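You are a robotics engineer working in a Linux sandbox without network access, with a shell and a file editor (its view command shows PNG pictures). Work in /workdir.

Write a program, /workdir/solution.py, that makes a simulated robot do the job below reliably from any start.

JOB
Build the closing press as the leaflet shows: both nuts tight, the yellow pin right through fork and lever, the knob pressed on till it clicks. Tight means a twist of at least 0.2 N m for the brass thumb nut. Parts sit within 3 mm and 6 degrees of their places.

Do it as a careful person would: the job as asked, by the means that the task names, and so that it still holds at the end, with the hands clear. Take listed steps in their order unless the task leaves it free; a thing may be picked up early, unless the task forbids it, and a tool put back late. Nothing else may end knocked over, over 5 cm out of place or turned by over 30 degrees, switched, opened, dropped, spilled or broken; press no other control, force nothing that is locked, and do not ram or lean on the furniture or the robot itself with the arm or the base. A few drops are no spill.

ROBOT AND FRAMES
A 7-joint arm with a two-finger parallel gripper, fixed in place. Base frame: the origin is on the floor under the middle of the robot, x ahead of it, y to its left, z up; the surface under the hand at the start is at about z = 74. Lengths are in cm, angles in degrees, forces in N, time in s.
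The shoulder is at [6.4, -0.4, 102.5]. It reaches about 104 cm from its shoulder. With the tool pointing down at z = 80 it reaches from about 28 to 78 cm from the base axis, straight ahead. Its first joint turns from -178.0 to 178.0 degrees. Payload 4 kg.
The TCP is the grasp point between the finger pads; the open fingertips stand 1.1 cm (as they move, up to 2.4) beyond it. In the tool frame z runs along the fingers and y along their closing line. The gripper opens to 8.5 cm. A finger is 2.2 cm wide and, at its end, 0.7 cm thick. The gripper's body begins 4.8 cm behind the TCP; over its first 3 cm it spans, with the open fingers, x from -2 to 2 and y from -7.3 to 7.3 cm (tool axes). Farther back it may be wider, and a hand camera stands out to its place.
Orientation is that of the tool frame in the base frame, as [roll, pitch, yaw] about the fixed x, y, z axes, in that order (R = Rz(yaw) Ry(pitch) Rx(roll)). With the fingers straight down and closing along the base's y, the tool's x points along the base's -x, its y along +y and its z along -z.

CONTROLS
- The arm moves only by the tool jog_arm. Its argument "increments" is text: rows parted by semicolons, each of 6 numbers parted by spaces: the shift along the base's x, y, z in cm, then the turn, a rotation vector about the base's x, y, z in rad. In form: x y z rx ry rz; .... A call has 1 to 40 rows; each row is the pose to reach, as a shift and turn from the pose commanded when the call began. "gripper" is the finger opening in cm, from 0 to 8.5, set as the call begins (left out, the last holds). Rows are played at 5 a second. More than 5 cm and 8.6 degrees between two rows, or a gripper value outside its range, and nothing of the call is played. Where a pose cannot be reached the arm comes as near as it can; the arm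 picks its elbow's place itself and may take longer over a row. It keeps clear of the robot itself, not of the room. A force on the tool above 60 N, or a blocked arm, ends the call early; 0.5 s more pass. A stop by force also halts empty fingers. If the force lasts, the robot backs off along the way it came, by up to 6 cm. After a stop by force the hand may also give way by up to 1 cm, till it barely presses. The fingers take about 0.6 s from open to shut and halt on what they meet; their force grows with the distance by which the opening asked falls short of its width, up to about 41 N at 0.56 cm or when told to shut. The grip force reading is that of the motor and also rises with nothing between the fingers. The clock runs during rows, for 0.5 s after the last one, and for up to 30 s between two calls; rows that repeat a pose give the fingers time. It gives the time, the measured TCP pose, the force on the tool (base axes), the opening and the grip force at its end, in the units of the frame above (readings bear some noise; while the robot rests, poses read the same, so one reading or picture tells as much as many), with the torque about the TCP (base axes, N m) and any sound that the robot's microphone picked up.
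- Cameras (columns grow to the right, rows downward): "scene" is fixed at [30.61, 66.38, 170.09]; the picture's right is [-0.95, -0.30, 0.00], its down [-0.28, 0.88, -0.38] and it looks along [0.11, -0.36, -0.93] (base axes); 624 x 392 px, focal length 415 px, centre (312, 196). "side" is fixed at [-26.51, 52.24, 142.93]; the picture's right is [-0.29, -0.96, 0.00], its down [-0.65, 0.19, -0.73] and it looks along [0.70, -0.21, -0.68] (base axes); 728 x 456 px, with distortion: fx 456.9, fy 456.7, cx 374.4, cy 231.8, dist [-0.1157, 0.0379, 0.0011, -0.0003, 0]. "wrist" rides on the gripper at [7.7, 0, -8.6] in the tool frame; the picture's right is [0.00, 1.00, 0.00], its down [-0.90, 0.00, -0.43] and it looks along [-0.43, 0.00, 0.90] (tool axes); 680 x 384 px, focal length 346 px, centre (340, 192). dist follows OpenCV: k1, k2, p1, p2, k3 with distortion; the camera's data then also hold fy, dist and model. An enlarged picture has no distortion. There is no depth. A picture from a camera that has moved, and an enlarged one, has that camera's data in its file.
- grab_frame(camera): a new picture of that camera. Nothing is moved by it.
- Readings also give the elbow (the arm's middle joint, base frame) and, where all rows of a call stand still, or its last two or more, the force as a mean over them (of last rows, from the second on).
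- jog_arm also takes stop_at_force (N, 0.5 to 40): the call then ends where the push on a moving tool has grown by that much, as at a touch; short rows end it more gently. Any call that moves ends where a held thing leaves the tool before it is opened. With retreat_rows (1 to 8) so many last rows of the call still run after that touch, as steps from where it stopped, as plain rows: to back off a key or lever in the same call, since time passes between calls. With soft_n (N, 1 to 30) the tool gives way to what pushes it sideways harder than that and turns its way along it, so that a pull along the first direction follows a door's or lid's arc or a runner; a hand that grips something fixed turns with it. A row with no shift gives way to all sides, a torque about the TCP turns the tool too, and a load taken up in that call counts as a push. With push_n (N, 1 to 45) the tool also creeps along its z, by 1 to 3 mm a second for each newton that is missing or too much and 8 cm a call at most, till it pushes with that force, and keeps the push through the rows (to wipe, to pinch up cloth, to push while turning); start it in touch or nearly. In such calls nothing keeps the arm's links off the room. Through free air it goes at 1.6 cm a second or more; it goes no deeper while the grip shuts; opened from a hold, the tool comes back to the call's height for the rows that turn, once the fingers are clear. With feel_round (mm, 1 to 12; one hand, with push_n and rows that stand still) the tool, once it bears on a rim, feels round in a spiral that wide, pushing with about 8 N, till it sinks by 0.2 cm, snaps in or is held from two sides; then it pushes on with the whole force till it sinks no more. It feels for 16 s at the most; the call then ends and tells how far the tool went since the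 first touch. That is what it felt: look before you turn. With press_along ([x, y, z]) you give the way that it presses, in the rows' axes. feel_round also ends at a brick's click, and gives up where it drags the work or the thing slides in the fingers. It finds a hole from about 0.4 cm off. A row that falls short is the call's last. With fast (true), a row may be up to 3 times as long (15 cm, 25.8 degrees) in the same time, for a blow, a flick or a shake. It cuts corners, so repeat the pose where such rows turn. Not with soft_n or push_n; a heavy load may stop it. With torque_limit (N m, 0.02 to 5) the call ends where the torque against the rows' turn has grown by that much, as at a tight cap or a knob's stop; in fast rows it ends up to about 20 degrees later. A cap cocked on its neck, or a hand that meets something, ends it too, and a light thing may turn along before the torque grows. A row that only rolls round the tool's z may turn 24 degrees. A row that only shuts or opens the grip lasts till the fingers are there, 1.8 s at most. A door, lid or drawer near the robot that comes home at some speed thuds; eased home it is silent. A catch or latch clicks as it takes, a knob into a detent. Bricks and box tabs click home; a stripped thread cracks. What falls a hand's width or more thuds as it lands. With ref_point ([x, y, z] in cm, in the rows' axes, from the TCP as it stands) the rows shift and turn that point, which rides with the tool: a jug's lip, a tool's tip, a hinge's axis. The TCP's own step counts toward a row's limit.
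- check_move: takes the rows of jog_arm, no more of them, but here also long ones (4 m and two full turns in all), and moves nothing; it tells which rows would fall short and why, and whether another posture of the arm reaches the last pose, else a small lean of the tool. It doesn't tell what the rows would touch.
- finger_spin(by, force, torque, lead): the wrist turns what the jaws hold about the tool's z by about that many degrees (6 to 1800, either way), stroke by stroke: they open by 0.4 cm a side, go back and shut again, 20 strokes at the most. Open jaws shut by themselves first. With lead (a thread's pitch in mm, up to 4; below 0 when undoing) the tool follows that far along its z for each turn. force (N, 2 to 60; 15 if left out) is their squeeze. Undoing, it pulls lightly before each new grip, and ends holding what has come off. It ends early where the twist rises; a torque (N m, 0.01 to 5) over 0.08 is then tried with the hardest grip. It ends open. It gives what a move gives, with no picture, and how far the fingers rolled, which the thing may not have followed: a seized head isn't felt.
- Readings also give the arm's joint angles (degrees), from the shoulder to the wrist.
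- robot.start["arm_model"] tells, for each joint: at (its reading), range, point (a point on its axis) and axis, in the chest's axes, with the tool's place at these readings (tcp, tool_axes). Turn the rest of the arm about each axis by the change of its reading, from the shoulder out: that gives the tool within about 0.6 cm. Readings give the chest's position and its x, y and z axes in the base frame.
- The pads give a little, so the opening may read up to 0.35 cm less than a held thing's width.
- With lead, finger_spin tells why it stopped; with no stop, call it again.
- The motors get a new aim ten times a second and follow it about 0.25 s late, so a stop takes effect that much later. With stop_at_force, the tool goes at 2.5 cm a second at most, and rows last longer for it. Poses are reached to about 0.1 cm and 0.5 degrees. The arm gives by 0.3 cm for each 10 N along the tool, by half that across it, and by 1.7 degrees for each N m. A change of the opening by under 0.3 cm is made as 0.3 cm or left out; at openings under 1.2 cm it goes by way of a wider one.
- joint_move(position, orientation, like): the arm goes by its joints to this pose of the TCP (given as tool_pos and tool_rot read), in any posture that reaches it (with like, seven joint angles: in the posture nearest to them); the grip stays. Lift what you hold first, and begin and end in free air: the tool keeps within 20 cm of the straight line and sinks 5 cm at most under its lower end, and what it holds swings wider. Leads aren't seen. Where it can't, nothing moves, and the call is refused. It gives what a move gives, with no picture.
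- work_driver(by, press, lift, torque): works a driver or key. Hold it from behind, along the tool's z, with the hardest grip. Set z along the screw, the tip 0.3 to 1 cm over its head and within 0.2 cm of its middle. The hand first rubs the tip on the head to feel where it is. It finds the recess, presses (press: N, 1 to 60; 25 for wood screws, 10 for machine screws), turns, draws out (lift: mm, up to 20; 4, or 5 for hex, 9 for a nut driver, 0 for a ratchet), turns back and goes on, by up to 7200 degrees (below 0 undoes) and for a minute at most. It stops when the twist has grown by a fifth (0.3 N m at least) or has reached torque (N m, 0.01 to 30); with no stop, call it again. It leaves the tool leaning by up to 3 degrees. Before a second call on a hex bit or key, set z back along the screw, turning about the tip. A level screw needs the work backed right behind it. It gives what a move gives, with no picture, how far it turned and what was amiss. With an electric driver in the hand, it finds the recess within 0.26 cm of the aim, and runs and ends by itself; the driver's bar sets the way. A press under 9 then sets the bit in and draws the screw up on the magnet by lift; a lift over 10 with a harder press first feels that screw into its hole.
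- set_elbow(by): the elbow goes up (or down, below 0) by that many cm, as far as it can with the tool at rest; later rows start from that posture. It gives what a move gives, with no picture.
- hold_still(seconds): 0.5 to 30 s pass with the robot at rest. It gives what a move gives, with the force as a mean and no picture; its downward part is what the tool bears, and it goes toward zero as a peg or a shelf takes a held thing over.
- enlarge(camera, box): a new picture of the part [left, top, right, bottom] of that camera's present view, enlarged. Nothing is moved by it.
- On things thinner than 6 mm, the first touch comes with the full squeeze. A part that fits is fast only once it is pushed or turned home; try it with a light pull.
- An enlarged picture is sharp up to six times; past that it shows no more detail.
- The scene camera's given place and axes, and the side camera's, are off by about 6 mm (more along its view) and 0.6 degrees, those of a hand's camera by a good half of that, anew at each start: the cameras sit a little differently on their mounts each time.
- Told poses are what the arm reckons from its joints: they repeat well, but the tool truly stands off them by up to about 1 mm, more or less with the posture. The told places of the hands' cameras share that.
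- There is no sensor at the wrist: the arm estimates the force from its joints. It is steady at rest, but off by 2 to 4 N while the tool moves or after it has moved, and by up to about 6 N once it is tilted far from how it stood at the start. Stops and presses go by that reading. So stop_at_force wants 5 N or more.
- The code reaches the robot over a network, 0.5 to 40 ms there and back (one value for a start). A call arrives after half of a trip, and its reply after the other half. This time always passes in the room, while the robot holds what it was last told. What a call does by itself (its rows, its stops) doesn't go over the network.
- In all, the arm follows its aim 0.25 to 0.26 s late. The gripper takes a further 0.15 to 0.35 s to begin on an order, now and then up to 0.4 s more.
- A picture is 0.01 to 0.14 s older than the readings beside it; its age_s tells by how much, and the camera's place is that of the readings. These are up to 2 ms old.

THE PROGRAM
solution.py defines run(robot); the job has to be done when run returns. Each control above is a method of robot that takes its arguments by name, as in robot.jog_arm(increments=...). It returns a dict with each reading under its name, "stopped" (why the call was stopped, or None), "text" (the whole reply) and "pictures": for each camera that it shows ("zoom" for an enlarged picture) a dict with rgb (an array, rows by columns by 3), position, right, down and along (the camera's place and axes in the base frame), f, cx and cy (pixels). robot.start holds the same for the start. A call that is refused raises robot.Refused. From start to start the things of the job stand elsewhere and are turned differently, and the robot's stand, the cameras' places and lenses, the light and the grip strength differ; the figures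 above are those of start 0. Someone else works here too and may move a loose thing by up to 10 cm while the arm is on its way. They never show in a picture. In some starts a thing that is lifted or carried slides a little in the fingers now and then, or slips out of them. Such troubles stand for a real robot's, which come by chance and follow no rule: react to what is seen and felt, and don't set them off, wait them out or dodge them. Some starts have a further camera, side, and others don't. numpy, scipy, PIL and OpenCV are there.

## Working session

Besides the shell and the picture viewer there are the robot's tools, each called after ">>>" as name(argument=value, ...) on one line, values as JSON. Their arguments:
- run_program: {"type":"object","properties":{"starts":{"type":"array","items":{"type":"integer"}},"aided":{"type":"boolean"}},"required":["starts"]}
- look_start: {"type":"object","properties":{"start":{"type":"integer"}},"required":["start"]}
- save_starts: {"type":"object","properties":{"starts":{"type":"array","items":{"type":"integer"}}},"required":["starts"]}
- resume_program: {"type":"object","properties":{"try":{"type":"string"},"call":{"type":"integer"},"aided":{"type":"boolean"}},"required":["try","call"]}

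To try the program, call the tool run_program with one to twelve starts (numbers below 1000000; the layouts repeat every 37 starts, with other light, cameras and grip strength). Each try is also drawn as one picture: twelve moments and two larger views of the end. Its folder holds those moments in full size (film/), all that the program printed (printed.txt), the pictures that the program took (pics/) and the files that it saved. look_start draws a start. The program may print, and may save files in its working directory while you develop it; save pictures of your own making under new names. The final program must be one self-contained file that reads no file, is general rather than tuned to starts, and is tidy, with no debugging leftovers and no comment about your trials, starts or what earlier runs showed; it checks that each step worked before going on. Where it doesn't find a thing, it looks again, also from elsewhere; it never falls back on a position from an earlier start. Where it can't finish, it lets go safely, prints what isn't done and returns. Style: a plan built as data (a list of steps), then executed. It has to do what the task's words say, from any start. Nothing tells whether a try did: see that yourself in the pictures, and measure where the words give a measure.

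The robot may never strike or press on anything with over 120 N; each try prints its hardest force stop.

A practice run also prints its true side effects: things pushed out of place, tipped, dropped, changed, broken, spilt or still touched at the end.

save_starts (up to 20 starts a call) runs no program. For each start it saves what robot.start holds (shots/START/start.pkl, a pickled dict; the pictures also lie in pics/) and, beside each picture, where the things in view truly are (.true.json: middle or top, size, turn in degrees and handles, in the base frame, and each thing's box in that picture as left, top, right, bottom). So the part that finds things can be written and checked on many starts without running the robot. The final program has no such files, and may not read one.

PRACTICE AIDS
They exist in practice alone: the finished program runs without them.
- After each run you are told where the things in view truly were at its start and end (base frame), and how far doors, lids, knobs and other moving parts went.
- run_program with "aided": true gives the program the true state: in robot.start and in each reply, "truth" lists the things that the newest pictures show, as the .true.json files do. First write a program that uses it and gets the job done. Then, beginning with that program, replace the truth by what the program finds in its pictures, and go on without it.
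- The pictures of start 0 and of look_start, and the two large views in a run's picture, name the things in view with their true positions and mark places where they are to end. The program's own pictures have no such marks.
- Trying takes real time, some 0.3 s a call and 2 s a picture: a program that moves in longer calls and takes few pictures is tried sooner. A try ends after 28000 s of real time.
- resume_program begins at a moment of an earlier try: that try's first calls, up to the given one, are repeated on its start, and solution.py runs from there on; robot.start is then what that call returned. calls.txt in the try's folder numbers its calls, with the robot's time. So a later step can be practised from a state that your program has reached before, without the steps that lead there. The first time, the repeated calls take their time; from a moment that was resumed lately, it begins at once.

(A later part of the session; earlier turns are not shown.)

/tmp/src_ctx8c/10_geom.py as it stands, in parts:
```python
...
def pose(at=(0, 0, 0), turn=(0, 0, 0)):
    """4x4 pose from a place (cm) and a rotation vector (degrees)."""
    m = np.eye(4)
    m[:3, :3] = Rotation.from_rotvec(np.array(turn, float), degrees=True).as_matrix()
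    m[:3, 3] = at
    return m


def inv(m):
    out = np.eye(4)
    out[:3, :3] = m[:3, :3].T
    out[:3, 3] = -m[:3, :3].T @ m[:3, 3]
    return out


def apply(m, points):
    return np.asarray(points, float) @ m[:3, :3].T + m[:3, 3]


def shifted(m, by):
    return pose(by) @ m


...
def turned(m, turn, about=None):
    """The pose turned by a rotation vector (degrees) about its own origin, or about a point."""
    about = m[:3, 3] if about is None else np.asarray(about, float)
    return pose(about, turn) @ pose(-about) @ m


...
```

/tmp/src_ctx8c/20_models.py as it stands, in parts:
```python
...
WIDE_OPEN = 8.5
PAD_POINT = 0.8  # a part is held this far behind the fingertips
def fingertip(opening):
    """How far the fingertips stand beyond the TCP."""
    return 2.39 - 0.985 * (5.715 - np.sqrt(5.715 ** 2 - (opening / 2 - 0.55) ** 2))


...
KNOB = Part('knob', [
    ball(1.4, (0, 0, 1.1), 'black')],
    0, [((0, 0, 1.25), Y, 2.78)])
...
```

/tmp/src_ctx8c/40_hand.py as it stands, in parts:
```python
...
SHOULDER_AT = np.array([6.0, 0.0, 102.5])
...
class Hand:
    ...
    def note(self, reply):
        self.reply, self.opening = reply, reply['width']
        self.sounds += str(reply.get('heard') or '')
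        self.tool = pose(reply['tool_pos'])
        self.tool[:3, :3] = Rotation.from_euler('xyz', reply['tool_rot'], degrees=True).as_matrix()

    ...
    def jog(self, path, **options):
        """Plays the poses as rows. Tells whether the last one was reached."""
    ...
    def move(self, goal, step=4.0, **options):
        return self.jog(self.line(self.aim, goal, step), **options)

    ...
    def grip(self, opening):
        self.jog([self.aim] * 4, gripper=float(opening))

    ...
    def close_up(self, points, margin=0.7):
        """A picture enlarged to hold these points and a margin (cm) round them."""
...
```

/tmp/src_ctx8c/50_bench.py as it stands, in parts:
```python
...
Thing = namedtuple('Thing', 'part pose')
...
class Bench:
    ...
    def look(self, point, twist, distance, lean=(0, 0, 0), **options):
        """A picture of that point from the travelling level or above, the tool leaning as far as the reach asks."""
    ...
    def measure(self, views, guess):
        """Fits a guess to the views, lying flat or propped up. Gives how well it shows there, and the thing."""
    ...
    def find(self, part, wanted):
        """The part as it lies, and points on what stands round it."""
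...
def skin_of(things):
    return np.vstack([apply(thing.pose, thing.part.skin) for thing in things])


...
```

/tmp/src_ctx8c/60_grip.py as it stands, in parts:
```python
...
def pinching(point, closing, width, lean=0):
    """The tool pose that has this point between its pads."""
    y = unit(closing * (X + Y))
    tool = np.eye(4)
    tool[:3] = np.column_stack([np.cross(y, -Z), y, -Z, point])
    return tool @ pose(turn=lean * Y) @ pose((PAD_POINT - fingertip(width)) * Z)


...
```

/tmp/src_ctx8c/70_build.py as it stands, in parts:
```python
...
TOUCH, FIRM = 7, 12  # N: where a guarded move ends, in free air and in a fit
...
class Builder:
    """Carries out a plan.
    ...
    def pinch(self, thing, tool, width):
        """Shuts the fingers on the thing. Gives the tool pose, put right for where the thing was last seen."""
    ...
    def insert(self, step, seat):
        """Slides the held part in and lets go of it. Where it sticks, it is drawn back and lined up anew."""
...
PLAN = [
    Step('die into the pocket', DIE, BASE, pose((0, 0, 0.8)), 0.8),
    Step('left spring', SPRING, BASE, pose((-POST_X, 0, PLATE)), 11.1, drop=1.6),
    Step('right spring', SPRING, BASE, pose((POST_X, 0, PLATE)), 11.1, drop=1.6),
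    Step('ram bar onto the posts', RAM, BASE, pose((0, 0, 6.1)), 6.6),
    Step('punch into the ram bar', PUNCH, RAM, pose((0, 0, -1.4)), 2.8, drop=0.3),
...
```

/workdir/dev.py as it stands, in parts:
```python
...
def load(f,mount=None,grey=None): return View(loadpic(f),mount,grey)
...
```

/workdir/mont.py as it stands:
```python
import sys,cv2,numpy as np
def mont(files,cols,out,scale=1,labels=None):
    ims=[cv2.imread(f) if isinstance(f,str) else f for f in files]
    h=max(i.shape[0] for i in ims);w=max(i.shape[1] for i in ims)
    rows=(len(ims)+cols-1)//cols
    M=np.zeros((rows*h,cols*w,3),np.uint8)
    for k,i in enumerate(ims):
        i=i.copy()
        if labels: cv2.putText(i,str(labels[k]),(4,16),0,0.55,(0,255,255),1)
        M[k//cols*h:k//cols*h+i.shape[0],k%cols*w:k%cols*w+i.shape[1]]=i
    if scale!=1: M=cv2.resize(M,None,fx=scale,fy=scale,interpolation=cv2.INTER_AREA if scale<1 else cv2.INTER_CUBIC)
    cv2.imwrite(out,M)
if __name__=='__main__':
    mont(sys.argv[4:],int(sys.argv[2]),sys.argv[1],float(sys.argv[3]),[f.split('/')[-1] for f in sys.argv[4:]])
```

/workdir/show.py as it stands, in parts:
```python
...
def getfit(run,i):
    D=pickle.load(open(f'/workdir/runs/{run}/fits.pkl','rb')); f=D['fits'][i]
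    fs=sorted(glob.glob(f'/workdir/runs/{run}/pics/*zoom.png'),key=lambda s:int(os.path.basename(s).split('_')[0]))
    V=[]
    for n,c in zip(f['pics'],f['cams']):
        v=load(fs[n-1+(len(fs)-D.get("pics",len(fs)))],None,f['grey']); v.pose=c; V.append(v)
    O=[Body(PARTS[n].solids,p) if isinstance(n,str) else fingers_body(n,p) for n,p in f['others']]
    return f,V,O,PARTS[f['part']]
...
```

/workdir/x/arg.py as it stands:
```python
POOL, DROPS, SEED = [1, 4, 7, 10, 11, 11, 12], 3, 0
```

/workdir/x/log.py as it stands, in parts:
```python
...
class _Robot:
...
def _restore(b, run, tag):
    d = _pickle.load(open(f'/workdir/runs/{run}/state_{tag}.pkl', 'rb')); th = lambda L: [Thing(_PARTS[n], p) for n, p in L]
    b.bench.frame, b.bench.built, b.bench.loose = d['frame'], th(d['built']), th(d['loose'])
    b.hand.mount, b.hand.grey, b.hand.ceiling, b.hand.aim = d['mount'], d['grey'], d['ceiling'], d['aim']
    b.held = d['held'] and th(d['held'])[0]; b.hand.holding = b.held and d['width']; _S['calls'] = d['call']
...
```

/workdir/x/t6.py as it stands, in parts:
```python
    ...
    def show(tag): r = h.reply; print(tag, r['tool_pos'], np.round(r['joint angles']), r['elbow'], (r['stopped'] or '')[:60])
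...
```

```bash
cd /workdir && cat build.sh x/log.py x/res.py; ls x; ls runs/039_start41; grep -il "knob" runs/03[2-9]*/log.txt | head -0; grep -h -i "slipped\|left the tool" runs/03[259]*/log.txt | cut -c1-160 | head -40
```

```text
#!/bin/bash
# usage: build.sh [extra dev files...]
cd /workdir
python3 - "$@" <<'P'
import glob,sys
files=sorted(glob.glob('src/*.py'))+sys.argv[1:]
open('solution.py','w').write('\n\n\n'.join(open(f).read().strip('\n') for f in files)+'\n')
P
python3 -m py_compile solution.py && wc -l solution.py
import pickle as _pickle, sys as _sys, time as _time, traceback as _tb
np.set_printoptions(precision=2, suppress=True, linewidth=200)
_log = open('log.txt', 'w', buffering=1)
_S = dict(calls=0, pics=0, fits=[], builder=None, truth=None)
def note(*a):
    print(*[np.round(x, 3) if isinstance(x, (float, np.ndarray)) else x for x in a], file=_log)
_KIND = {'brass die': DIE, 'ram bar': RAM, 'black punch': PUNCH, 'blue bridge': BRIDGE, 'push rod': ROD, 'steel lever': LEVER,
         'yellow pivot pin': PIN, 'return spring': SPRING, 'red spacer': SPACER, 'black ball knob': KNOB, 'brass thumb nut': NUT, 'pin rack': RACK}
_CENTRE = {'die': (0, 0, 1.1), 'ram bar': (0, 0, .7), 'punch': (0, 0, 1.9), 'bridge': (0, 1.75, 2.5), 'push rod': (0, 0, 1.95), 'lever': (0, -5.25, 1.35),
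           'pin': (0, 0, 1.9), 'spring': (0, 0, 2.25), 'spacer': (0, 0, 1.05), 'knob': (0, 0, 1.25), 'thumb nut': (0, 0, .75), 'rack': (0, 0, 1.15)}
def _truth_of(part, at):
    c = apply(at, _CENTRE[part.name]); T = [t for t in _S['truth'] or [] if _KIND.get(t['name']) is part]
    if not T: return ''
    t = min(T, key=lambda t: np.linalg.norm(c - t['centre']))
    T = _S['builder'].hand.tool
    if _S['builder'].held and _S['builder'].held.part is part: return f"inhand err {T[:3, :3].T @ (t['centre'] - c)} at {apply(inv(T), t['centre']).round(2)} tilt {t.get('tilt')}"
    return f"truth-fit {np.round(t['centre'] - c, 2)} tilt {t.get('tilt')} yaw {t.get('yaw')}"
class _Robot:
    def __init__(s, r): s.r = r; s.start = r.start; s.Refused = r.Refused
    def __getattr__(s, n):
        def f(**k):
            r = getattr(s.r, n)(**k); _S['calls'] += 1
            if r.get('truth'): _S['truth'] = r['truth']
            if n == 'enlarge': _S['pics'] += 1
            elif n != 'check_move':
                who = '<'.join(fr.name for fr in _tb.extract_stack()[-2:-7:-1] if fr.name not in ('jog', 'move', 'call', 'run', 'f', '_run', '_do_step', '_advance', 'reach'))
                extra = {a: (np.round(b, 2).tolist()) for a, b in k.items() if a not in ('increments', 'like', 'orientation', 'press_along')}
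                std = ('stopped', 'text', 'time_s', 'tool_pos', 'tool_rot', 'wrist_force', 'moment', 'width', 'grasp_force', 'joint angles', 'elbow', 'truth', 'pictures', 'chest position', 'chest axes', 'mean force', "joints allow a turn about the tool's z of")
                odd = {a: b for a, b in r.items() if a not in std and not a.startswith('stopped in')}
                if ('look' not in who and 'travel' not in who) or r['stopped'] or r.get('heard') or abs(r['joint angles'][2]) > 60:
                    note(f"  #{_S['calls']} t{r['time_s']:.0f} {n if n != 'jog_arm' else ''} {who} {extra or ''} p{r['tool_pos']} F{r['wrist_force']} w{r['width']} q3={r['joint angles'][2]:.0f} q7={r['joint angles'][6]:.0f}", (r['stopped'] or '').replace("the force on the tool changed by as much as was asked; the commanded pose now lies on the row's line, as far along as the tool got", 'touch'), odd or '')
            return r
        return f
_View_init = View.__init__
def _vi(s, *a, **k): _View_init(s, *a, **k); s.number = _S['pics']
View.__init__ = _vi
_fit_body = fit_body
def _name(solids): return next((p for p in [BASE] + PLAINEST_FIRST if p.solids is solids), None)
def fit_body(views, body, spread, others=(), rounds=2, pivot=None):
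    fit = _fit_body(views, body, spread, others, rounds, pivot)
    who = _sys._getframe(1).f_code.co_name; who = _sys._getframe(2).f_code.co_name if who == '<genexpr>' else who; part = _name(body.solids)
    if views and who != 'calibrate' and not any(fr.name in ('candidates', 'likeliest') for fr in _tb.extract_stack()[-6:]):
        pv = pose(body.pose[:3, 3]) if pivot is None else pivot; d = inv(pv) @ fit.pose @ inv(body.pose) @ pv
        note(f" fit{len(_S['fits'])} {who} {part and part.name} score {fit.score:.2f} n{fit.count} d{d[:3, 3].round(2)} r{turn_of(d).round(1)}", _truth_of(part, fit.pose) if part and part is not BASE else '')
        _S['fits'].append(dict(who=who, part=part and part.name, pics=[v.number for v in views], cams=[v.pose for v in views], grey=views[0].grey, pose=body.pose, spread=spread, pivot=pivot, fit=tuple(fit),
                               others=[((_name(o.solids).name if _name(o.solids) else _S['builder'].hand.opening), o.pose) for o in others]))
    return fit
_B_init = Builder.__init__
def _bi(s, r, p): _B_init(s, r, p); _S['builder'] = s
Builder.__init__ = _bi
_best = best_grip
def best_grip(thing, around, *a):
    t = _time.process_time(); g = _best(thing, around, *a)
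    who = _sys._getframe(2).f_code.co_name
    if who not in ('fetch', 'shift', 'keep_in_reach'): return g
    if g: note(' grip', who, thing.part.name, 'cost %.0f' % g.cost, 'pick', np.hstack(twist_and_lean(g.tool))[:3].round(), 'place', np.hstack(twist_and_lean(g.seat @ inv(g.in_hand)))[:3].round(), 'r', np.linalg.norm((g.tool[:3, 3] - SHOULDER_AT)[:2]), len(around), 'cpu', _time.process_time() - t)
    else: note(' no grip', who, thing.part.name); _pickle.dump((thing.part.name, thing.pose, around), open('nogrip.pkl', 'wb'))
    return g
_T_init = Trouble.__init__
def _ti(s, *a): note('TROUBLE', *a); Exception.__init__(s, *a)
Trouble.__init__ = _ti
_PARTS = {p.name: p for p in [BASE] + PLAINEST_FIRST}
def _dump(b, tag):
    th = lambda L: [(t.part.name, t.pose) for t in L]
    _pickle.dump(dict(call=_S['calls'], frame=b.bench.frame, built=th(b.bench.built), loose=th(b.bench.loose), mount=b.hand.mount, grey=b.hand.grey, ceiling=b.hand.ceiling, aim=b.hand.aim,
                      held=b.held and th([b.held]), width=b.hand.holding), open(f'state_{tag}.pkl', 'wb'))
def _restore(b, run, tag):
    d = _pickle.load(open(f'/workdir/runs/{run}/state_{tag}.pkl', 'rb')); th = lambda L: [Thing(_PARTS[n], p) for n, p in L]
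    b.bench.frame, b.bench.built, b.bench.loose = d['frame'], th(d['built']), th(d['loose'])
    b.hand.mount, b.hand.grey, b.hand.ceiling, b.hand.aim = d['mount'], d['grey'], d['ceiling'], d['aim']
    b.held = d['held'] and th(d['held'])[0]; b.hand.holding = b.held and d['width']; _S['calls'] = d['call']
_do = Builder.do
def _do_step(b, step):
    index = [s is step for s in PLAN].index(True)
    note('STEP', index, step.name, 'call', _S['calls']); _dump(b, index); _do(b, step); _dump(b, index + 1); note('DONE', index, 'call', _S['calls'])
Builder.do = _do_step
_G_init = GiveUp.__init__
def _gi(s, *a): note('GAVE UP', *a); Exception.__init__(s, *a)
GiveUp.__init__ = _gi
_drag = best_drag
def best_drag(thing, around, table):
    w = _drag(thing, around, table); note('DRAG', thing.part.name, w and w[1]); return w
_adv = Builder.advance
def _advance(s, *a, **k):
    r = _adv(s, *a, **k); note('left', r); return r
Builder.advance = _advance
_sits = sits_at
def sits_at(found, seated, play):
    r = _sits(found, seated, play); note('verdict', r, middle_of(found) - middle_of(seated), gap(found.pose, seated.pose)[1]); return r
_gfc = Builder.grip_for_clearing
def _gfc2(s, step, thing, around, place, there):
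    note('STAGE', thing.part.name, apply(inv(s.bench.frame), place[:3, 3])); t = _time.process_time(); g = _gfc(s, step, thing, around, place, there)
    note(' clearing grip', g and ('cost %.0f' % g.cost, np.hstack(twist_and_lean(g.tool))[:3].round(), np.hstack(twist_and_lean(g.seat @ inv(g.in_hand)))[:3].round(), 'tilt', round(angle_between(thing.pose[:3, 2], Z)), round(angle_between(g.seat[:3, 2], Z))), 'cpu', _time.process_time() - t); return g
Builder.grip_for_clearing = _gfc2
_run = run
def run(robot):
    t = _time.time()
    try: _run(_Robot(robot))
    except (Trouble, GiveUp) as e: print('Trouble', e); note('GAVE UP', e)
    except Exception as e: note('CRASH', _tb.format_exc()); raise SystemExit(f'crash: {e!r}') from None
    finally:
        b = _S['builder']
        _pickle.dump(dict(pics=_S["pics"], fits=_S["fits"], frame=b.bench.frame, mount=b.hand.mount), open('fits.pkl', 'wb'))
        print('real', round(_time.time() - t), 'cpu', round(_time.process_time()), 'pics', _S['pics'])
def run(robot):
    b = Builder(_Robot(robot), PLAN); _restore(b, RUN, FROM)
    try:
        for index in range(FROM, TO): b.do(PLAN[index])
    except (Trouble, GiveUp) as e: print('Trouble', e)
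    finally: _pickle.dump(dict(pics=_S['pics'], fits=_S['fits'], frame=b.bench.frame, mount=b.hand.mount), open('fits.pkl', 'wb'))
arg.py
drag.py
drop.py
drop2.py
esc.py
log.py
res.py
t1.py
t2.py
t3.py
t4.py
t5.py
t6.py
yaw.py
calls.txt
film
film.png
fits.pkl
log.txt
pics
printed.txt
solution.py
state_0.pkl
state_1.pkl
state_10.pkl
state_11.pkl
state_12.pkl
state_13.pkl
state_14.pkl
state_2.pkl
state_3.pkl
state_4.pkl
state_5.pkl
state_6.pkl
state_7.pkl
state_8.pkl
state_9.pkl
  #182 t325  travel<line_up<insert<do  p[40.32, 55.69, 96.74] F[-1.0, 1.6, 0.3] w0.0 q3=-21 q7=74 stopped in row 8: the held thing left the tool; the commanded 
TROUBLE the part slipped out of the fingers
  #313 t539  travel<line_up<insert<do  p[46.43, 34.78, 96.79] F[0.6, -0.7, -0.7] w0.0 q3=8 q7=-20 stopped in row 7: the held thing left the tool; the commanded 
TROUBLE the part slipped out of the fingers
  #179 t348  take<fetch<do  p[31.46, 36.13, 78.21] F[-1.4, 1.6, -1.8] w0.0 q3=-14 q7=66 stopped in row 2: the held thing left the tool; the commanded pose is no
TROUBLE the part slipped out of the fingers
  #230 t412  take<fetch<do  p[23.2, 58.56, 78.07] F[-0.2, -1.1, -0.6] w0.0 q3=24 q7=-7 stopped in row 2: the held thing left the tool; the commanded pose is now
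TROUBLE the part slipped out of the fingers
  #907 t2119  travel<line_up<insert<do  p[60.13, 39.1, 80.88] F[0.3, -2.7, -1.5] w0.0 q3=9 q7=-2 stopped in row 1: the held thing left the tool; the commanded p
TROUBLE the part slipped out of the fingers
  #257 t499  travel<line_up<insert<do  p[37.51, -25.26, 96.08] F[1.2, 1.3, 3.2] w0.0 q3=1 q7=14 stopped in row 5: the held thing left the tool; the commanded po
TROUBLE the part slipped out of the fingers
  #99 t183  travel<line_up<insert<do  p[55.12, 36.45, 96.78] F[-1.3, 0.7, 0.4] w0.0 q3=-5 q7=29 stopped in row 7: the held thing left the tool; the commanded po
TROUBLE the part slipped out of the fingers
  #553 t1314  travel<line_up<insert<do  p[14.9, 54.16, 81.75] F[-0.6, 1.6, -0.7] w0.0 q3=1 q7=-101 stopped in row 2: the held thing left the tool; the commanded
TROUBLE the part slipped out of the fingers
  #591 t1428  travel<line_up<insert<do  p[63.65, 16.89, 97.17] F[0.6, -1.1, 0.2] w0.0 q3=-3 q7=53 stopped in row 11: the held thing left the tool; the commanded
TROUBLE the part slipped out of the fingers
  #606 t1472  travel<line_up<insert<do  p[29.27, 47.91, 96.83] F[-1.9, 3.0, -0.3] w0.0 q3=8 q7=-92 stopped in row 9: the held thing left the tool; the commanded
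TROUBLE the part slipped out of the fingers
  #288 t549  travel<line_up<insert<do  p[45.57, 27.96, 97.59] F[-0.1, 0.8, -1.3] w0.0 q3=16 q7=-99 stopped in row 6: the held thing left the tool; the commanded
TROUBLE the part slipped out of the fingers
  #867 t1980  travel<line_up<insert<do  p[18.01, 54.16, 97.64] F[-2.0, 0.3, -1.2] w0.0 q3=-32 q7=31 stopped in row 6: the held thing left the tool; the commande
TROUBLE the part slipped out of the fingers
  #895 t2035  travel<line_up<insert<do  p[19.07, 54.67, 90.9] F[-0.9, 0.4, -1.8] w0.0 q3=-38 q7=120 stopped in row 4: the held thing left the tool; the commande
TROUBLE the part slipped out of the fingers
  #438 t1180  travel<line_up<insert  p[44.43, 20.4, 96.13] F[1.9, 0.6, 1.6] w0.0 q3=5 q7=4 stopped in row 7: the held thing left the tool; the commanded pose is
TROUBLE the part slipped out of the fingers
  #531 t1348  take<fetch<do  p[11.23, 34.13, 78.4] F[1.3, 0.3, 1.6] w0.0 q3=-5 q7=-132 stopped in row 2: the held thing left the tool; the commanded pose is now
TROUBLE the part slipped out of the fingers
  #464 t1182  travel<line_up<insert  p[60.08, 42.9, 87.54] F[-0.6, -0.7, -0.4] w0.0 q3=3 q7=51 stopped in row 5: the held thing left the tool; the commanded pos
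TROUBLE the part slipped out of the fingers
  #422 t1091  travel<line_up<insert  p[41.4, 44.23, 97.02] F[0.0, 1.1, 1.0] w0.0 q3=6 q7=-1 stopped in row 16: the held thing left the tool; the commanded pose 
TROUBLE the part slipped out of the fingers
  #341 t641  travel<line_up<insert  p[19.66, 41.49, 96.82] F[-1.5, -1.1, 0.9] w0.0 q3=17 q7=10 stopped in row 13: the held thing left the tool; the commanded po
TROUBLE the part slipped out of the fingers
  #580 t1376  travel<line_up<insert  p[32.38, 42.91, 96.79] F[0.1, -0.6, -0.3] w0.0 q3=-0 q7=-3 stopped in row 18: the held thing left the tool; the commanded p
TROUBLE the part slipped out of the fingers
  #103 t189  travel<line_up<insert  p[34.19, 39.64, 92.72] F[1.3, 1.7, 0.5] w0.0 q3=0 q7=-27 stopped in row 7: the held thing left the tool; the commanded pose 
TROUBLE the part slipped out of the fingers
```

```bash
cd /workdir && P=runs/040_start1014/pics; python3 - <<'E'
import cv2,numpy as np
from mont import mont
P='runs/040_start1014/pics/'
ims=[]
for n in (539,561,566,545):
    im=cv2.imread(P+f'{n}_zoom.png'); ims.append(np.clip((im/255.)**0.5*255*1.3,0,255).astype(np.uint8))
mont(ims,2,'v/a.png',1)
E
```

```text
(no output)
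```

View /workdir/v/a.png

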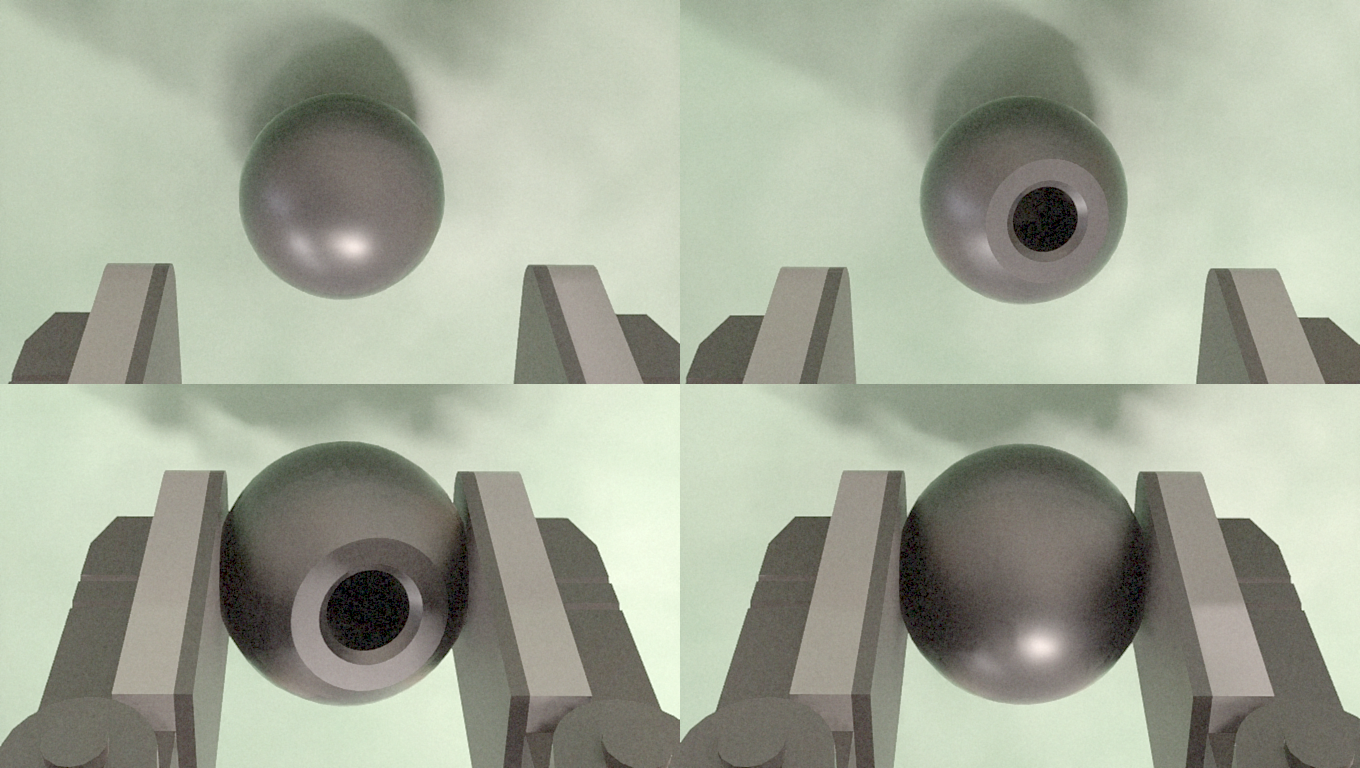

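```bash
cd /workdir && cat > x/knob1.py <<'E'
def _kt():
    t = [t for t in _S['truth'] if t['name'] == 'black ball knob']
    return t[0] if t else None
def run(robot):
    b = Builder(_Robot(robot), PLAN); _restore(b, RUN, 13); hand = b.hand; data = []
    try:
        thing, around = b.find(KNOB); note('TRUTH', _kt(), 'table', b.table)
        for turn in (55, 30, 30, 30, 30, 60):
            c = apply(thing.pose, (0, 0, 1.1)); closing = (c - SHOULDER_AT)
            tool = pinching(c + 0.1 * Z, closing, 2.78, -turn / 2)
            tool = b.pinch(thing, tool, 2.78); c = apply(tool, (fingertip(2.78) - PAD_POINT) * Z) - 0.1 * Z
            hand.move(shifted(tool, 1 * Z))
            end = turned(tool, turn * tool[:3, 1], c); end = shifted(end, (b.table + 1.4 - c[2]) * Z)
            hand.move(shifted(end, 0.7 * Z)); hand.move(shifted(end, -0.05 * Z), step=0.2, stop_at_force=TOUCH)
            v = hand.close_up(skin_of([thing]), 1.2); note('HELD', _kt())
            hand.grip(4.5)
            for k in range(3):
                v = hand.close_up(skin_of([thing]), 3); note('OPEN', _kt()); hand.jog([hand.aim] * 3)
            hand.move(shifted(hand.aim, 3 * Z))
            views = [b.bench.look(c, twist, 33, gripper=WIDE_OPEN) for twist in (95, 0, -95)]
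            note('AFTER', turn, _kt())
            thing = Thing(KNOB, pose([*_kt()['centre'][:2], b.table + 0.3]))
            score, thing = b.bench.measure(views, thing); note('measured', score, apply(thing.pose, (0, 0, 1.1)))
    except (Trouble, GiveUp) as e: print('Trouble', e)
    finally: _pickle.dump(dict(pics=_S['pics'], fits=_S['fits'], frame=b.bench.frame, mount=b.hand.mount), open('fits.pkl', 'wb'))
E
python3 - <<'E'
import pickle,glob,numpy as np
for f in sorted(glob.glob('/workdir/runs/039*/state_13.pkl')):
    d=pickle.load(open(f,'rb')); k=[p for n,p in d['loose'] if n=='knob']
    print(f.split('/')[-2], d['call'], (np.linalg.inv(d['frame'])@k[0])[:2,3].round(1) if k else None, k[0][:2,3].round(1) if k else None)
E
```

```text
039_start37 645 [  2.1 -15.8] [29.6 27.4]
039_start41 505 [ -2.2 -12. ] [22.1 40.1]
039_start49 508 [-10.3 -16.6] [27.3 35.6]
039_start59 495 [ -2.7 -21.7] [32.6 30.1]
039_start62 721 [  2.6 -22.5] [25.2 22.3]
039_start63 632 [  9.  -21.7] [33.7 28.9]
039_start64 498 [ -3.8 -14.8] [36.2 19.3]
039_start65 542 [  3.3 -19.3] [34.9 31.1]
039_start66 486 [  1.1 -21.4] [21.3 34.7]
039_start71 522 [  4.7 -17.1] [33.9 -4.2]
039_start72 593 [-18.7  -4.9] [19.  53.3]
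```

```bash
cd /workdir && echo "RUN = '039_start59'" > x/arg.py && ./build.sh x/log.py x/arg.py x/knob1.py
```

```text
1959 solution.py
```

>>> resume_program(try="039_start59", call=495, aided=true)

```text
start 59: the program ran to its end; ended at 1443 s after 157 calls; force stops 0; side effects: none; picture: runs/041_start59/film.png
truly, at the start (base frame, cm): brass die middle [38.4, 25.4, 75.1], turned -132.0 degrees; ram bar middle [30.1, 47.6, 74.7], turned -47.0 degrees; black punch middle [55.8, 49.9, 75.9], turned 39.0 degrees; blue bridge middle [47.5, 32.3, 76.5], turned 158.0 degrees; push rod middle [48.2, 60.3, 75.9], turned 108.0 degrees; steel lever middle [24.4, 39.5, 75.4], turned -39.0 degrees; yellow pivot pin middle [74.2, 36.3, 74.6], turned 27.0 degrees; return spring middle [49.2, 51.9, 76.2], turned -180.0 degrees; red spacer middle [60.1, 42.1, 75.0], turned 39.0 degrees; return spring middle [40.1, 42.4, 76.2], turned -124.0 degrees; red spacer middle [25.1, 57.4, 75.0], turned 27.0 degrees; black ball knob middle [32.6, 30.1, 75.3], turned 60.0 degrees; brass thumb nut middle [36.8, 50.6, 74.7], turned 166.0 degrees; brass thumb nut middle [33.3, 63.2, 74.7], turned -18.0 degrees; pin rack middle [64.7, 32.9, 75.1], turned -45.0 degrees
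truly, at the end (base frame, cm): brass die middle [49.8, 43.5, 75.9], turned 135.0 degrees; ram bar middle [49.9, 43.5, 80.8], turned 135.0 degrees; black punch middle [49.9, 43.5, 80.6], turned 37.0 degrees; blue bridge middle [51.1, 44.8, 86.1], turned -45.0 degrees; push rod middle [49.8, 43.6, 84.4], turned 79.0 degrees; steel lever middle [48.8, 42.7, 87.7], turned -46.0 degrees; yellow pivot pin middle [53.1, 45.9, 87.3], turned -45.0 degrees; return spring middle [53.7, 39.6, 77.8], turned 132.0 degrees; red spacer middle [45.9, 47.4, 82.5], turned 50.0 degrees; return spring middle [46.0, 47.4, 77.8], turned -161.0 degrees; red spacer middle [53.7, 39.6, 82.5], turned -48.0 degrees; black ball knob middle [33.8, 30.6, 75.3], turned 26.0 degrees; brass thumb nut middle [53.7, 39.6, 85.7], turned 146.0 degrees; brass thumb nut middle [45.9, 47.4, 85.7], turned 41.0 degrees; pin rack middle [64.7, 32.9, 75.1], turned -45.0 degrees; red catch cup middle [16.6, 59.1, 76.4], turned -45.0 degrees
```

```bash
cd /workdir && grep -h "TRUTH\|HELD\|OPEN\|AFTER\|measured\|TROUBLE" runs/041_start59/log.txt | sed "s/'name': 'black ball knob', //; s/'box'.*//" | cut -c1-200
```

```text
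TRUTH {'centre': [32.6, 30.1, 75.3], 'size': [2.8, 2.7, 2.5], 'yaw': 60.0, 'tilt': 0, 'foot_top_z': [74.0, 76.5]} table 74.044
HELD {'centre': [32.7, 30.0, 75.5], 'size': [2.8, 2.7, 2.5], 'yaw': 56.0, 'tilt': 55, 'foot_top_z': [73.4, 77.5]}
OPEN {'centre': [33.3, 29.9, 75.3], 'size': [2.8, 2.7, 2.5], 'yaw': 56.0, 'tilt': 77, 'foot_top_z': [73.7, 76.9]}
OPEN {'centre': [33.3, 29.9, 75.3], 'size': [2.8, 2.7, 2.5], 'yaw': 56.0, 'tilt': 77, 'foot_top_z': [73.7, 76.9]}
OPEN {'centre': [33.3, 29.9, 75.3], 'size': [2.8, 2.7, 2.5], 'yaw': 56.0, 'tilt': 77, 'foot_top_z': [73.7, 76.9]}
AFTER 55 {'centre': [33.3, 29.9, 75.3], 'size': [2.8, 2.7, 2.5], 'yaw': 56.0, 'tilt': 77, 'foot_top_z': [73.7, 76.9]}
measured 0.81 [33.22 30.02 75.28]
HELD {'centre': [33.4, 29.9, 75.4], 'size': [2.8, 2.7, 2.5], 'yaw': 55.0, 'tilt': 107, 'foot_top_z': [73.6, 77.1]}
OPEN {'centre': [33.4, 29.6, 75.3], 'size': [2.8, 2.7, 2.5], 'yaw': 56.0, 'tilt': 115, 'foot_top_z': [73.2, 77.4]}
OPEN {'centre': [33.4, 29.6, 75.3], 'size': [2.8, 2.7, 2.5], 'yaw': 56.0, 'tilt': 115, 'foot_top_z': [73.2, 77.4]}
OPEN {'centre': [33.4, 29.6, 75.3], 'size': [2.8, 2.7, 2.5], 'yaw': 56.0, 'tilt': 115, 'foot_top_z': [73.2, 77.4]}
AFTER 30 {'centre': [33.4, 29.6, 75.3], 'size': [2.8, 2.7, 2.5], 'yaw': 56.0, 'tilt': 115, 'foot_top_z': [73.2, 77.4]}
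measured 0.828 [33.3  29.66 75.33]
HELD {'centre': [33.4, 29.6, 75.4], 'size': [2.8, 2.7, 2.5], 'yaw': 48.0, 'tilt': 144, 'foot_top_z': [73.3, 77.5]}
OPEN {'centre': [33.3, 29.9, 75.3], 'size': [2.8, 2.7, 2.5], 'yaw': 50.0, 'tilt': 137, 'foot_top_z': [73.2, 77.3]}
OPEN {'centre': [33.3, 29.9, 75.3], 'size': [2.8, 2.7, 2.5], 'yaw': 50.0, 'tilt': 137, 'foot_top_z': [73.2, 77.3]}
OPEN {'centre': [33.3, 29.9, 75.3], 'size': [2.8, 2.7, 2.5], 'yaw': 50.0, 'tilt': 137, 'foot_top_z': [73.2, 77.3]}
AFTER 30 {'centre': [33.3, 29.9, 75.3], 'size': [2.8, 2.7, 2.5], 'yaw': 50.0, 'tilt': 137, 'foot_top_z': [73.2, 77.3]}
measured 0.886 [33.19 29.95 75.33]
HELD {'centre': [33.2, 29.9, 75.3], 'size': [2.8, 2.7, 2.5], 'yaw': 44.0, 'tilt': 165, 'foot_top_z': [73.6, 77.0]}
OPEN {'centre': [33.2, 29.9, 75.3], 'size': [2.8, 2.7, 2.5], 'yaw': 45.0, 'tilt': 160, 'foot_top_z': [73.4, 77.1]}
OPEN {'centre': [33.2, 29.9, 75.3], 'size': [2.8, 2.7, 2.5], 'yaw': 45.0, 'tilt': 160, 'foot_top_z': [73.4, 77.1]}
OPEN {'centre': [33.2, 29.9, 75.3], 'size': [2.8, 2.7, 2.5], 'yaw': 45.0, 'tilt': 160, 'foot_top_z': [73.4, 77.1]}
AFTER 30 {'centre': [33.2, 29.9, 75.3], 'size': [2.8, 2.7, 2.5], 'yaw': 45.0, 'tilt': 160, 'foot_top_z': [73.4, 77.1]}
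measured 0.895 [33.15 29.92 75.35]
HELD {'centre': [33.1, 29.9, 75.3], 'size': [2.8, 2.7, 2.5], 'yaw': 37.0, 'tilt': 160, 'foot_top_z': [73.4, 77.1]}
OPEN {'centre': [33.2, 29.9, 75.3], 'size': [2.8, 2.7, 2.5], 'yaw': 37.0, 'tilt': 160, 'foot_top_z': [73.4, 77.1]}
OPEN {'centre': [33.2, 29.9, 75.3], 'size': [2.8, 2.7, 2.5], 'yaw': 37.0, 'tilt': 160, 'foot_top_z': [73.4, 77.1]}
OPEN {'centre': [33.2, 29.9, 75.3], 'size': [2.8, 2.7, 2.5], 'yaw': 37.0, 'tilt': 160, 'foot_top_z': [73.4, 77.1]}
AFTER 30 {'centre': [33.2, 29.9, 75.3], 'size': [2.8, 2.7, 2.5], 'yaw': 37.0, 'tilt': 160, 'foot_top_z': [73.4, 77.1]}
measured 0.882 [33.19 29.89 75.35]
HELD {'centre': [33.2, 29.9, 75.3], 'size': [2.8, 2.7, 2.5], 'yaw': 30.0, 'tilt': 107, 'foot_top_z': [73.6, 77.1]}
OPEN {'centre': [33.8, 30.5, 75.3], 'size': [2.8, 2.7, 2.5], 'yaw': 28.0, 'tilt': 111, 'foot_top_z': [73.0, 77.6]}
OPEN {'centre': [33.8, 30.5, 75.3], 'size': [2.8, 2.7, 2.5], 'yaw': 28.0, 'tilt': 111, 'foot_top_z': [73.0, 77.6]}
OPEN {'centre': [33.8, 30.5, 75.3], 'size': [2.8, 2.7, 2.5], 'yaw': 28.0, 'tilt': 111, 'foot_top_z': [73.0, 77.6]}
AFTER 60 {'centre': [33.8, 30.6, 75.3], 'size': [2.8, 2.7, 2.5], 'yaw': 26.0, 'tilt': 114, 'foot_top_z': [73.0, 77.6]}
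measured 0.851 [33.96 30.51 75.35]
```

```bash
cd /workdir; P=runs/040_start1014/pics; python3 mont.py v/a.png 4 0.47 $P/{598,600,613,615,627,629,642,644,656,658,671,674,817,819,877,880}_zoom.png
```

```text
(no output)
```

View /workdir/v/a.png

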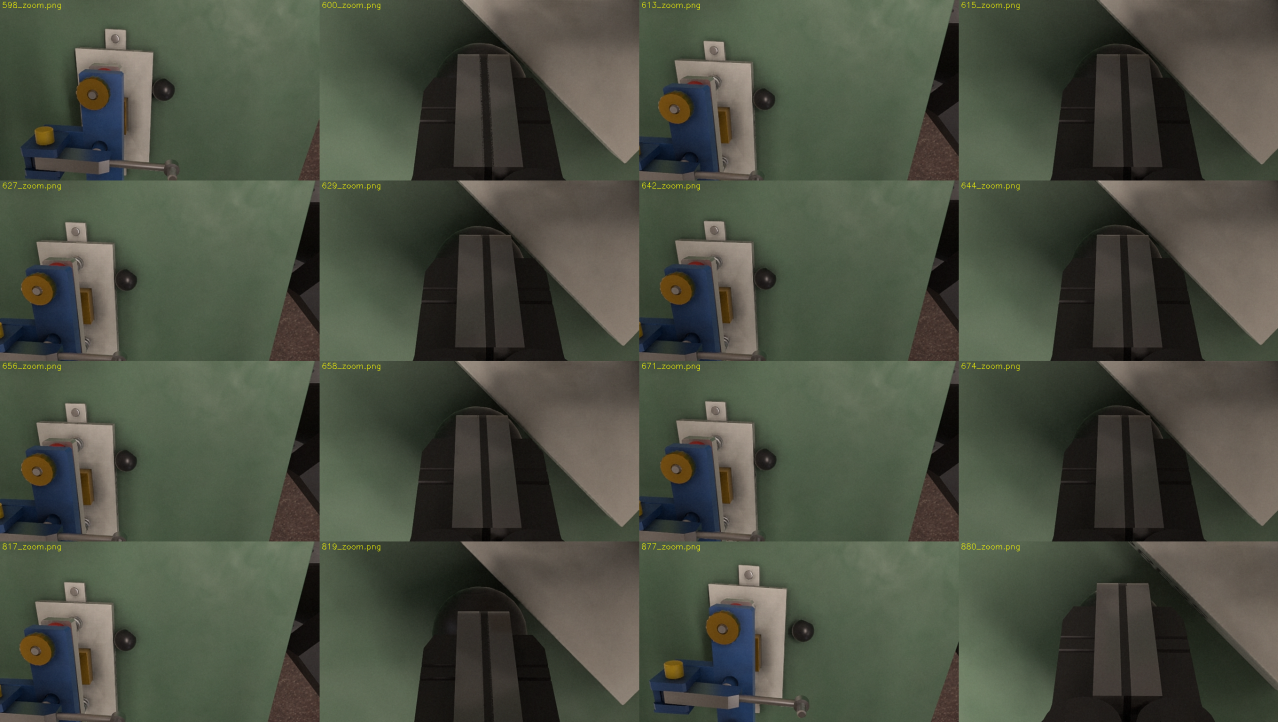

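```bash
cd /workdir && cat show.py; cat sub.py; cat t_lost.py | head -50; ls runs | sed 's/_.*//' | uniq -c | tail -14 | tr '\n' ' '; grep -c "measure knob" runs/03[2-9]*/log.txt | tr '\n' ' '
```

```text
"""show.py run idx... : overlays of logged fits"""
from dev import *
PARTS={p.name:p for p in [BASE]+PLAINEST_FIRST}
def fingers_body(w,P):
    h=Hand.__new__(Hand); h.opening=w; h.tool=P; return h.fingers()
def getfit(run,i):
    D=pickle.load(open(f'/workdir/runs/{run}/fits.pkl','rb')); f=D['fits'][i]
    fs=sorted(glob.glob(f'/workdir/runs/{run}/pics/*zoom.png'),key=lambda s:int(os.path.basename(s).split('_')[0]))
    V=[]
    for n,c in zip(f['pics'],f['cams']):
        v=load(fs[n-1+(len(fs)-D.get("pics",len(fs)))],None,f['grey']); v.pose=c; V.append(v)
    O=[Body(PARTS[n].solids,p) if isinstance(n,str) else fingers_body(n,p) for n,p in f['others']]
    return f,V,O,PARTS[f['part']]
if __name__=='__main__':
    run=sys.argv[1]; ims=[];lab=[]
    for a in sys.argv[2:]:
        if '_' in a: run=a; continue
        f,V,O,part=getfit(run,int(a))
        for v in V: ims.append(draw(v,[Body(part.solids,f['fit'][0])],O)); lab.append(f"{run} {a} {f['who']} {f['fit'][1]:.2f}")
    mont(ims,3,'/workdir/v/a.png',1,lab)
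def sub(f,a,b):
    f='/workdir/'+f; s=open(f).read(); assert s.count(a)==1,(f,s.count(a),a); open(f,'w').write(s.replace(a,b))
def cut(f,a,e,b=''):
    f='/workdir/'+f; s=open(f).read(); i=s.index(a); j=s.index(e,i+1) if e else len(s); open(f,'w').write(s[:i]+b+s[j:])
G,M,V,S,H,B,R,U,L=['src/10_geom.py','src/20_models.py','src/30_vision.py','src/35_spot.py','src/40_hand.py','src/50_bench.py','src/60_grip.py','src/70_build.py','x/log.py']
"""t_lost.py RUN STEP k: offline identify() on the k-th exam of a step, with the state at the step's beginning"""
from dd import *
import show,time
run,step,k=sys.argv[1],int(sys.argv[2]),int(sys.argv[3])
t=open(f'runs/{run}/log.txt').read(); m=re.search(rf'^STEP {step} .*?(?=^STEP|\Z)',t,re.S|re.M)[0]
ids=[int(i) for i in re.findall(r' fit(\d+) measure',m)]; D=info(run); G={}
for i in ids: G.setdefault(tuple(D['fits'][i]['pics']),i)
ids=list(G.values()); print(len(ids),'exams'); f,V,O,part=show.getfit(run,ids[k])
d=pickle.load(open(f'runs/{run}/state_{step}.pkl','rb')); th=lambda L:[Thing(PARTS[n],p) for n,p in L]
b=Bench.__new__(Bench); b.frame=d['frame']; b.built=th(d['built']); b.loose=[o for o in th(d['loose']) if o.part is not part]; b.hint=None
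t0=time.time(); s,x=b.identify(V,Thing(part,f['pose']),True); print(s,middle_of(x),angle_between(x.pose[:3,2],Z),time.time()-t0)
for o in b.loose: print(o.part.name,round(b.measure(V,o)[0],2),end='; ')
print()
for c in b.likeliest(V,part,apply(inv(b.frame),middle_of(Thing(part,f['pose'])))*(X+Y),(18,18),b.built): print(round(b.measure(V,c)[0],2),apply(inv(b.frame),middle_of(c)).round(1),round(angle_between(c.pose[:3,2],Z)))
      1 028       8 029       1 030       1 031       9 032       1 033       8 034       9 035       9 036       8 037      12 038      11 039      12 040       1 041 runs/032_start1/log.txt:2 runs/032_start10/log.txt:2 runs/032_start14/log.txt:0 runs/032_start17/log.txt:6 runs/032_start18/log.txt:2 runs/032_start5/log.txt:4 runs/032_start6/log.txt:2 runs/032_start8/log.txt:2 runs/032_start9/log.txt:2 runs/034_start12/log.txt:6 runs/034_start15/log.txt:18 runs/034_start19/log.txt:10 runs/034_start21/log.txt:6 runs/034_start22/log.txt:52 runs/034_start25/log.txt:36 runs/034_start26/log.txt:6 runs/034_start27/log.txt:6 runs/035_start13/log.txt:2 runs/035_start14/log.txt:2 runs/035_start16/log.txt:4 runs/035_start17/log.txt:2 runs/035_start19/log.txt:2 runs/035_start20/log.txt:2 runs/035_start24/log.txt:2 runs/035_start36/log.txt:2 runs/035_start6/log.txt:2 runs/036_start11/log.txt:0 runs/036_start28/log.txt:28 runs/036_start29/log.txt:0 runs/036_start30/log.txt:6 runs/036_start31/log.txt:26 runs/036_start32/log.txt:2 runs/036_start33/log.txt:2 runs/036_start34/log.txt:0 runs/036_start35/log.txt:16 runs/037_start11/log.txt:2 runs/037_start12/log.txt:0 runs/037_start15/log.txt:2 runs/037_start2/log.txt:2 runs/037_start21/log.txt:2 runs/037_start26/log.txt:0 runs/037_start3/log.txt:4 runs/037_start7/log.txt:2 runs/038_start37/log.txt:0 runs/038_start41/log.txt:0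 runs/038_start49/log.txt:0 runs/038_start59/log.txt:0 runs/038_start60/log.txt:2 runs/038_start62/log.txt:0 runs/038_start63/log.txt:0 runs/038_start64/log.txt:0 runs/038_start65/log.txt:0 runs/038_start66/log.txt:0 runs/038_start71/log.txt:0 runs/038_start72/log.txt:1 runs/039_start37/log.txt:2 runs/039_start41/log.txt:2 runs/039_start49/log.txt:2 runs/039_start59/log.txt:2 runs/039_start62/log.txt:2 runs/039_start63/log.txt:2 runs/039_start64/log.txt:2 runs/039_start65/log.txt:2 runs/039_start66/log.txt:2 runs/039_start71/log.txt:2 runs/039_start72/log.txt:2 
```

```bash
cd /workdir && ./build.sh >/dev/null; head -20 dev.py; cat dd.py | head -20; cat > k_data.py <<'E'
"""k_data.py RUN..: collect knob exams (views, centre, true tilt) into knob_data.pkl"""
from dd import *
import show
out=pickle.load(open('knob_data.pkl','rb')) if os.path.exists('knob_data.pkl') else []
done={o['run'] for o in out}
for d in sorted(x for r in sys.argv[1:] for x in glob.glob(f'runs/{r}_*')):
    run=os.path.basename(d)
    if run in done or not os.path.exists(d+'/fits.pkl'): continue
    t=open(d+'/log.txt').read(); D=pickle.load(open(d+'/fits.pkl','rb')); G={}
    for m in re.finditer(r' fit(\d+) measure knob score ([\d.]+).*?truth-fit \[(.*?)\] tilt (\d+)',t):
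        i=int(m[1]); err=np.array(m[3].split(),float); f=D['fits'][i]
        if float(m[2])>0.55 and np.linalg.norm(err)<0.8 and len(f['pics'])==3:
            key=tuple(f['pics'])
            if key not in G or float(m[2])>G[key][0]+0.06: G[key]=(float(m[2]),i,int(m[4]))
    for s,i,tilt in G.values():
        try: f,V,O,part=show.getfit(run,i)
        except Exception as e: print(run,e); continue
        out.append(dict(run=run,i=i,tilt=tilt,score=s,pose=f['fit'][0],frame=D['frame'],views=[(v.rgb,v.f,v.centre,v.pose,v.grey) for v in V],others=f['others']))
pickle.dump(out,open('knob_data.pkl','wb'))
print(len(out),sorted(o['tilt'] for o in out))
E
python3 k_data.py 029 032 034 035 036 037 038 039 041
```

```text
import glob,json,pickle,os,sys
import numpy as np
np.set_printoptions(precision=3,suppress=True,linewidth=170)
for _f in sorted(glob.glob('/workdir/src/*.py')): exec(compile(open(_f).read(),_f,'exec'))
from mont import mont
def loadpic(f):
    j=json.load(open(f[:-3]+'json')); j['rgb']=cv2.imread(f)[:,:,::-1].copy(); return j
def load(f,mount=None,grey=None): return View(loadpic(f),mount,grey)
def draw(view,bodies,others=(),k=1,im=None,col=(0,255,255)):
    if im is None: im=cv2.resize(view.rgb[:,:,::-1],None,fx=k,fy=k,interpolation=cv2.INTER_CUBIC)
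    for b in bodies:
        e=Edges(view,b,others,3)
        if not len(e.points): continue
        o,w=e.match(np.zeros(len(e.points)),1.6)
        for p,ww in zip(e.pixels,w):
            cv2.circle(im,tuple(np.rint(((p+0.5)*k-0.5)*8).astype(int).tolist()),7,col if ww>0.2 else (255,0,255),-1,cv2.LINE_AA,3)
    return im
import inspect
def shape_fit(views,fn,P,pspread,mount=None,fixed=(),sig=0.1,iters=5,others=(),per_view=0.02):
    allp={k:v.default for k,v in inspect.signature(fn).parameters.items()}
"""helpers for drop-test runs: exams(run) -> list of dict(part, views, truth...)"""
from dev import *
import re, ast
PARTS={p.name:p for p in [BASE]+PLAINEST_FIRST}
_C={}
def info(run):
    if run not in _C:
        D=pickle.load(open(f'/workdir/runs/{run}/fits.pkl','rb'))
        D['files']=sorted(glob.glob(f'/workdir/runs/{run}/pics/*zoom.png'),key=lambda s:int(os.path.basename(s).split('_')[0]))
        D.setdefault('grey',[f['grey'] for f in D['fits'] if f['grey'] is not None][0]); _C[run]=D
    return _C[run]
def view(run,n):
    D=info(run); return load(D['files'][n-1+len(D['files'])-D['pics']],D['mount'],D['grey'])
def exams(run,first_only=True):
    out=[];after=False
    for l in open(f'/workdir/runs/{run}/log.txt'):
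        if l.startswith('DROPPED'): after=True
        m=re.match(r'EXAM (.*) pics (\d+) asked \[(.*?)\] found (.*) truth (.*)',l)
        if m and (after or not first_only):
            out.append(dict(run=run,part=m[1],pic=int(m[2]),asked=np.array(m[3].split(),float),found=ast.literal_eval(m[4]),truth=ast.literal_eval(m[5]))); after=FalseTraceback (most recent call last):
  File "/workdir/k_data.py", line 11, in <module>
    i=int(m[1]); err=np.array(m[3].split(),float); f=D['fits'][i]
                                                     ~~~~~~~~~^^^
IndexError: list index out of range
```

```bash
cd /workdir && sed -i "s/        i=int(m\[1\]); err=np.array(m\[3\].split(),float); f=D\['fits'\]\[i\]/        i=int(m[1]); err=np.array(m[3].split(),float)\n        if i>=len(D['fits']) or D['fits'][i]['part']!='knob': continue\n        f=D['fits'][i]/" k_data.py && python3 k_data.py 029 032 034 035 036 037 038 039 041 && python3 - <<'E'
import sys; sys.path.insert(0,'/workdir')
from dev import *
D=pickle.load(open('knob_data.pkl','rb'))
ims=[];lab=[]
sel=[o for o in D if o['tilt']>20][:24]+[o for o in D if o['tilt']<=20][::5][:12]
for o in sel:
    c=apply(o['pose'],(0,0,1.1))
    for rgb,f,cen,P,g in o['views']:
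        p=apply(inv(P),c); px=f*p[:2]/p[2]+cen
        im=cv2.getRectSubPix(rgb[:,:,::-1].copy(),(72,72),tuple(px)); im=np.clip((im/255.)**0.6*300,0,255).astype(np.uint8)
        ims.append(cv2.resize(im,None,fx=1.5,fy=1.5,interpolation=cv2.INTER_CUBIC)); lab.append(o['tilt'])
mont(ims,12,'v/a.png',1,lab)
E
```

```text
82 [0, 0, 0, 0, 0, 0, 0, 0, 0, 0, 0, 0, 0, 0, 0, 0, 0, 0, 0, 0, 0, 0, 0, 0, 0, 0, 0, 0, 0, 0, 0, 0, 0, 0, 0, 0, 0, 0, 0, 0, 0, 0, 0, 0, 0, 0, 0, 0, 0, 0, 0, 0, 0, 0, 0, 0, 0, 1, 1, 53, 77, 77, 77, 111, 111, 114, 115, 137, 137, 137, 137, 137, 137, 137, 137, 137, 137, 137, 137, 160, 160, 160]
```

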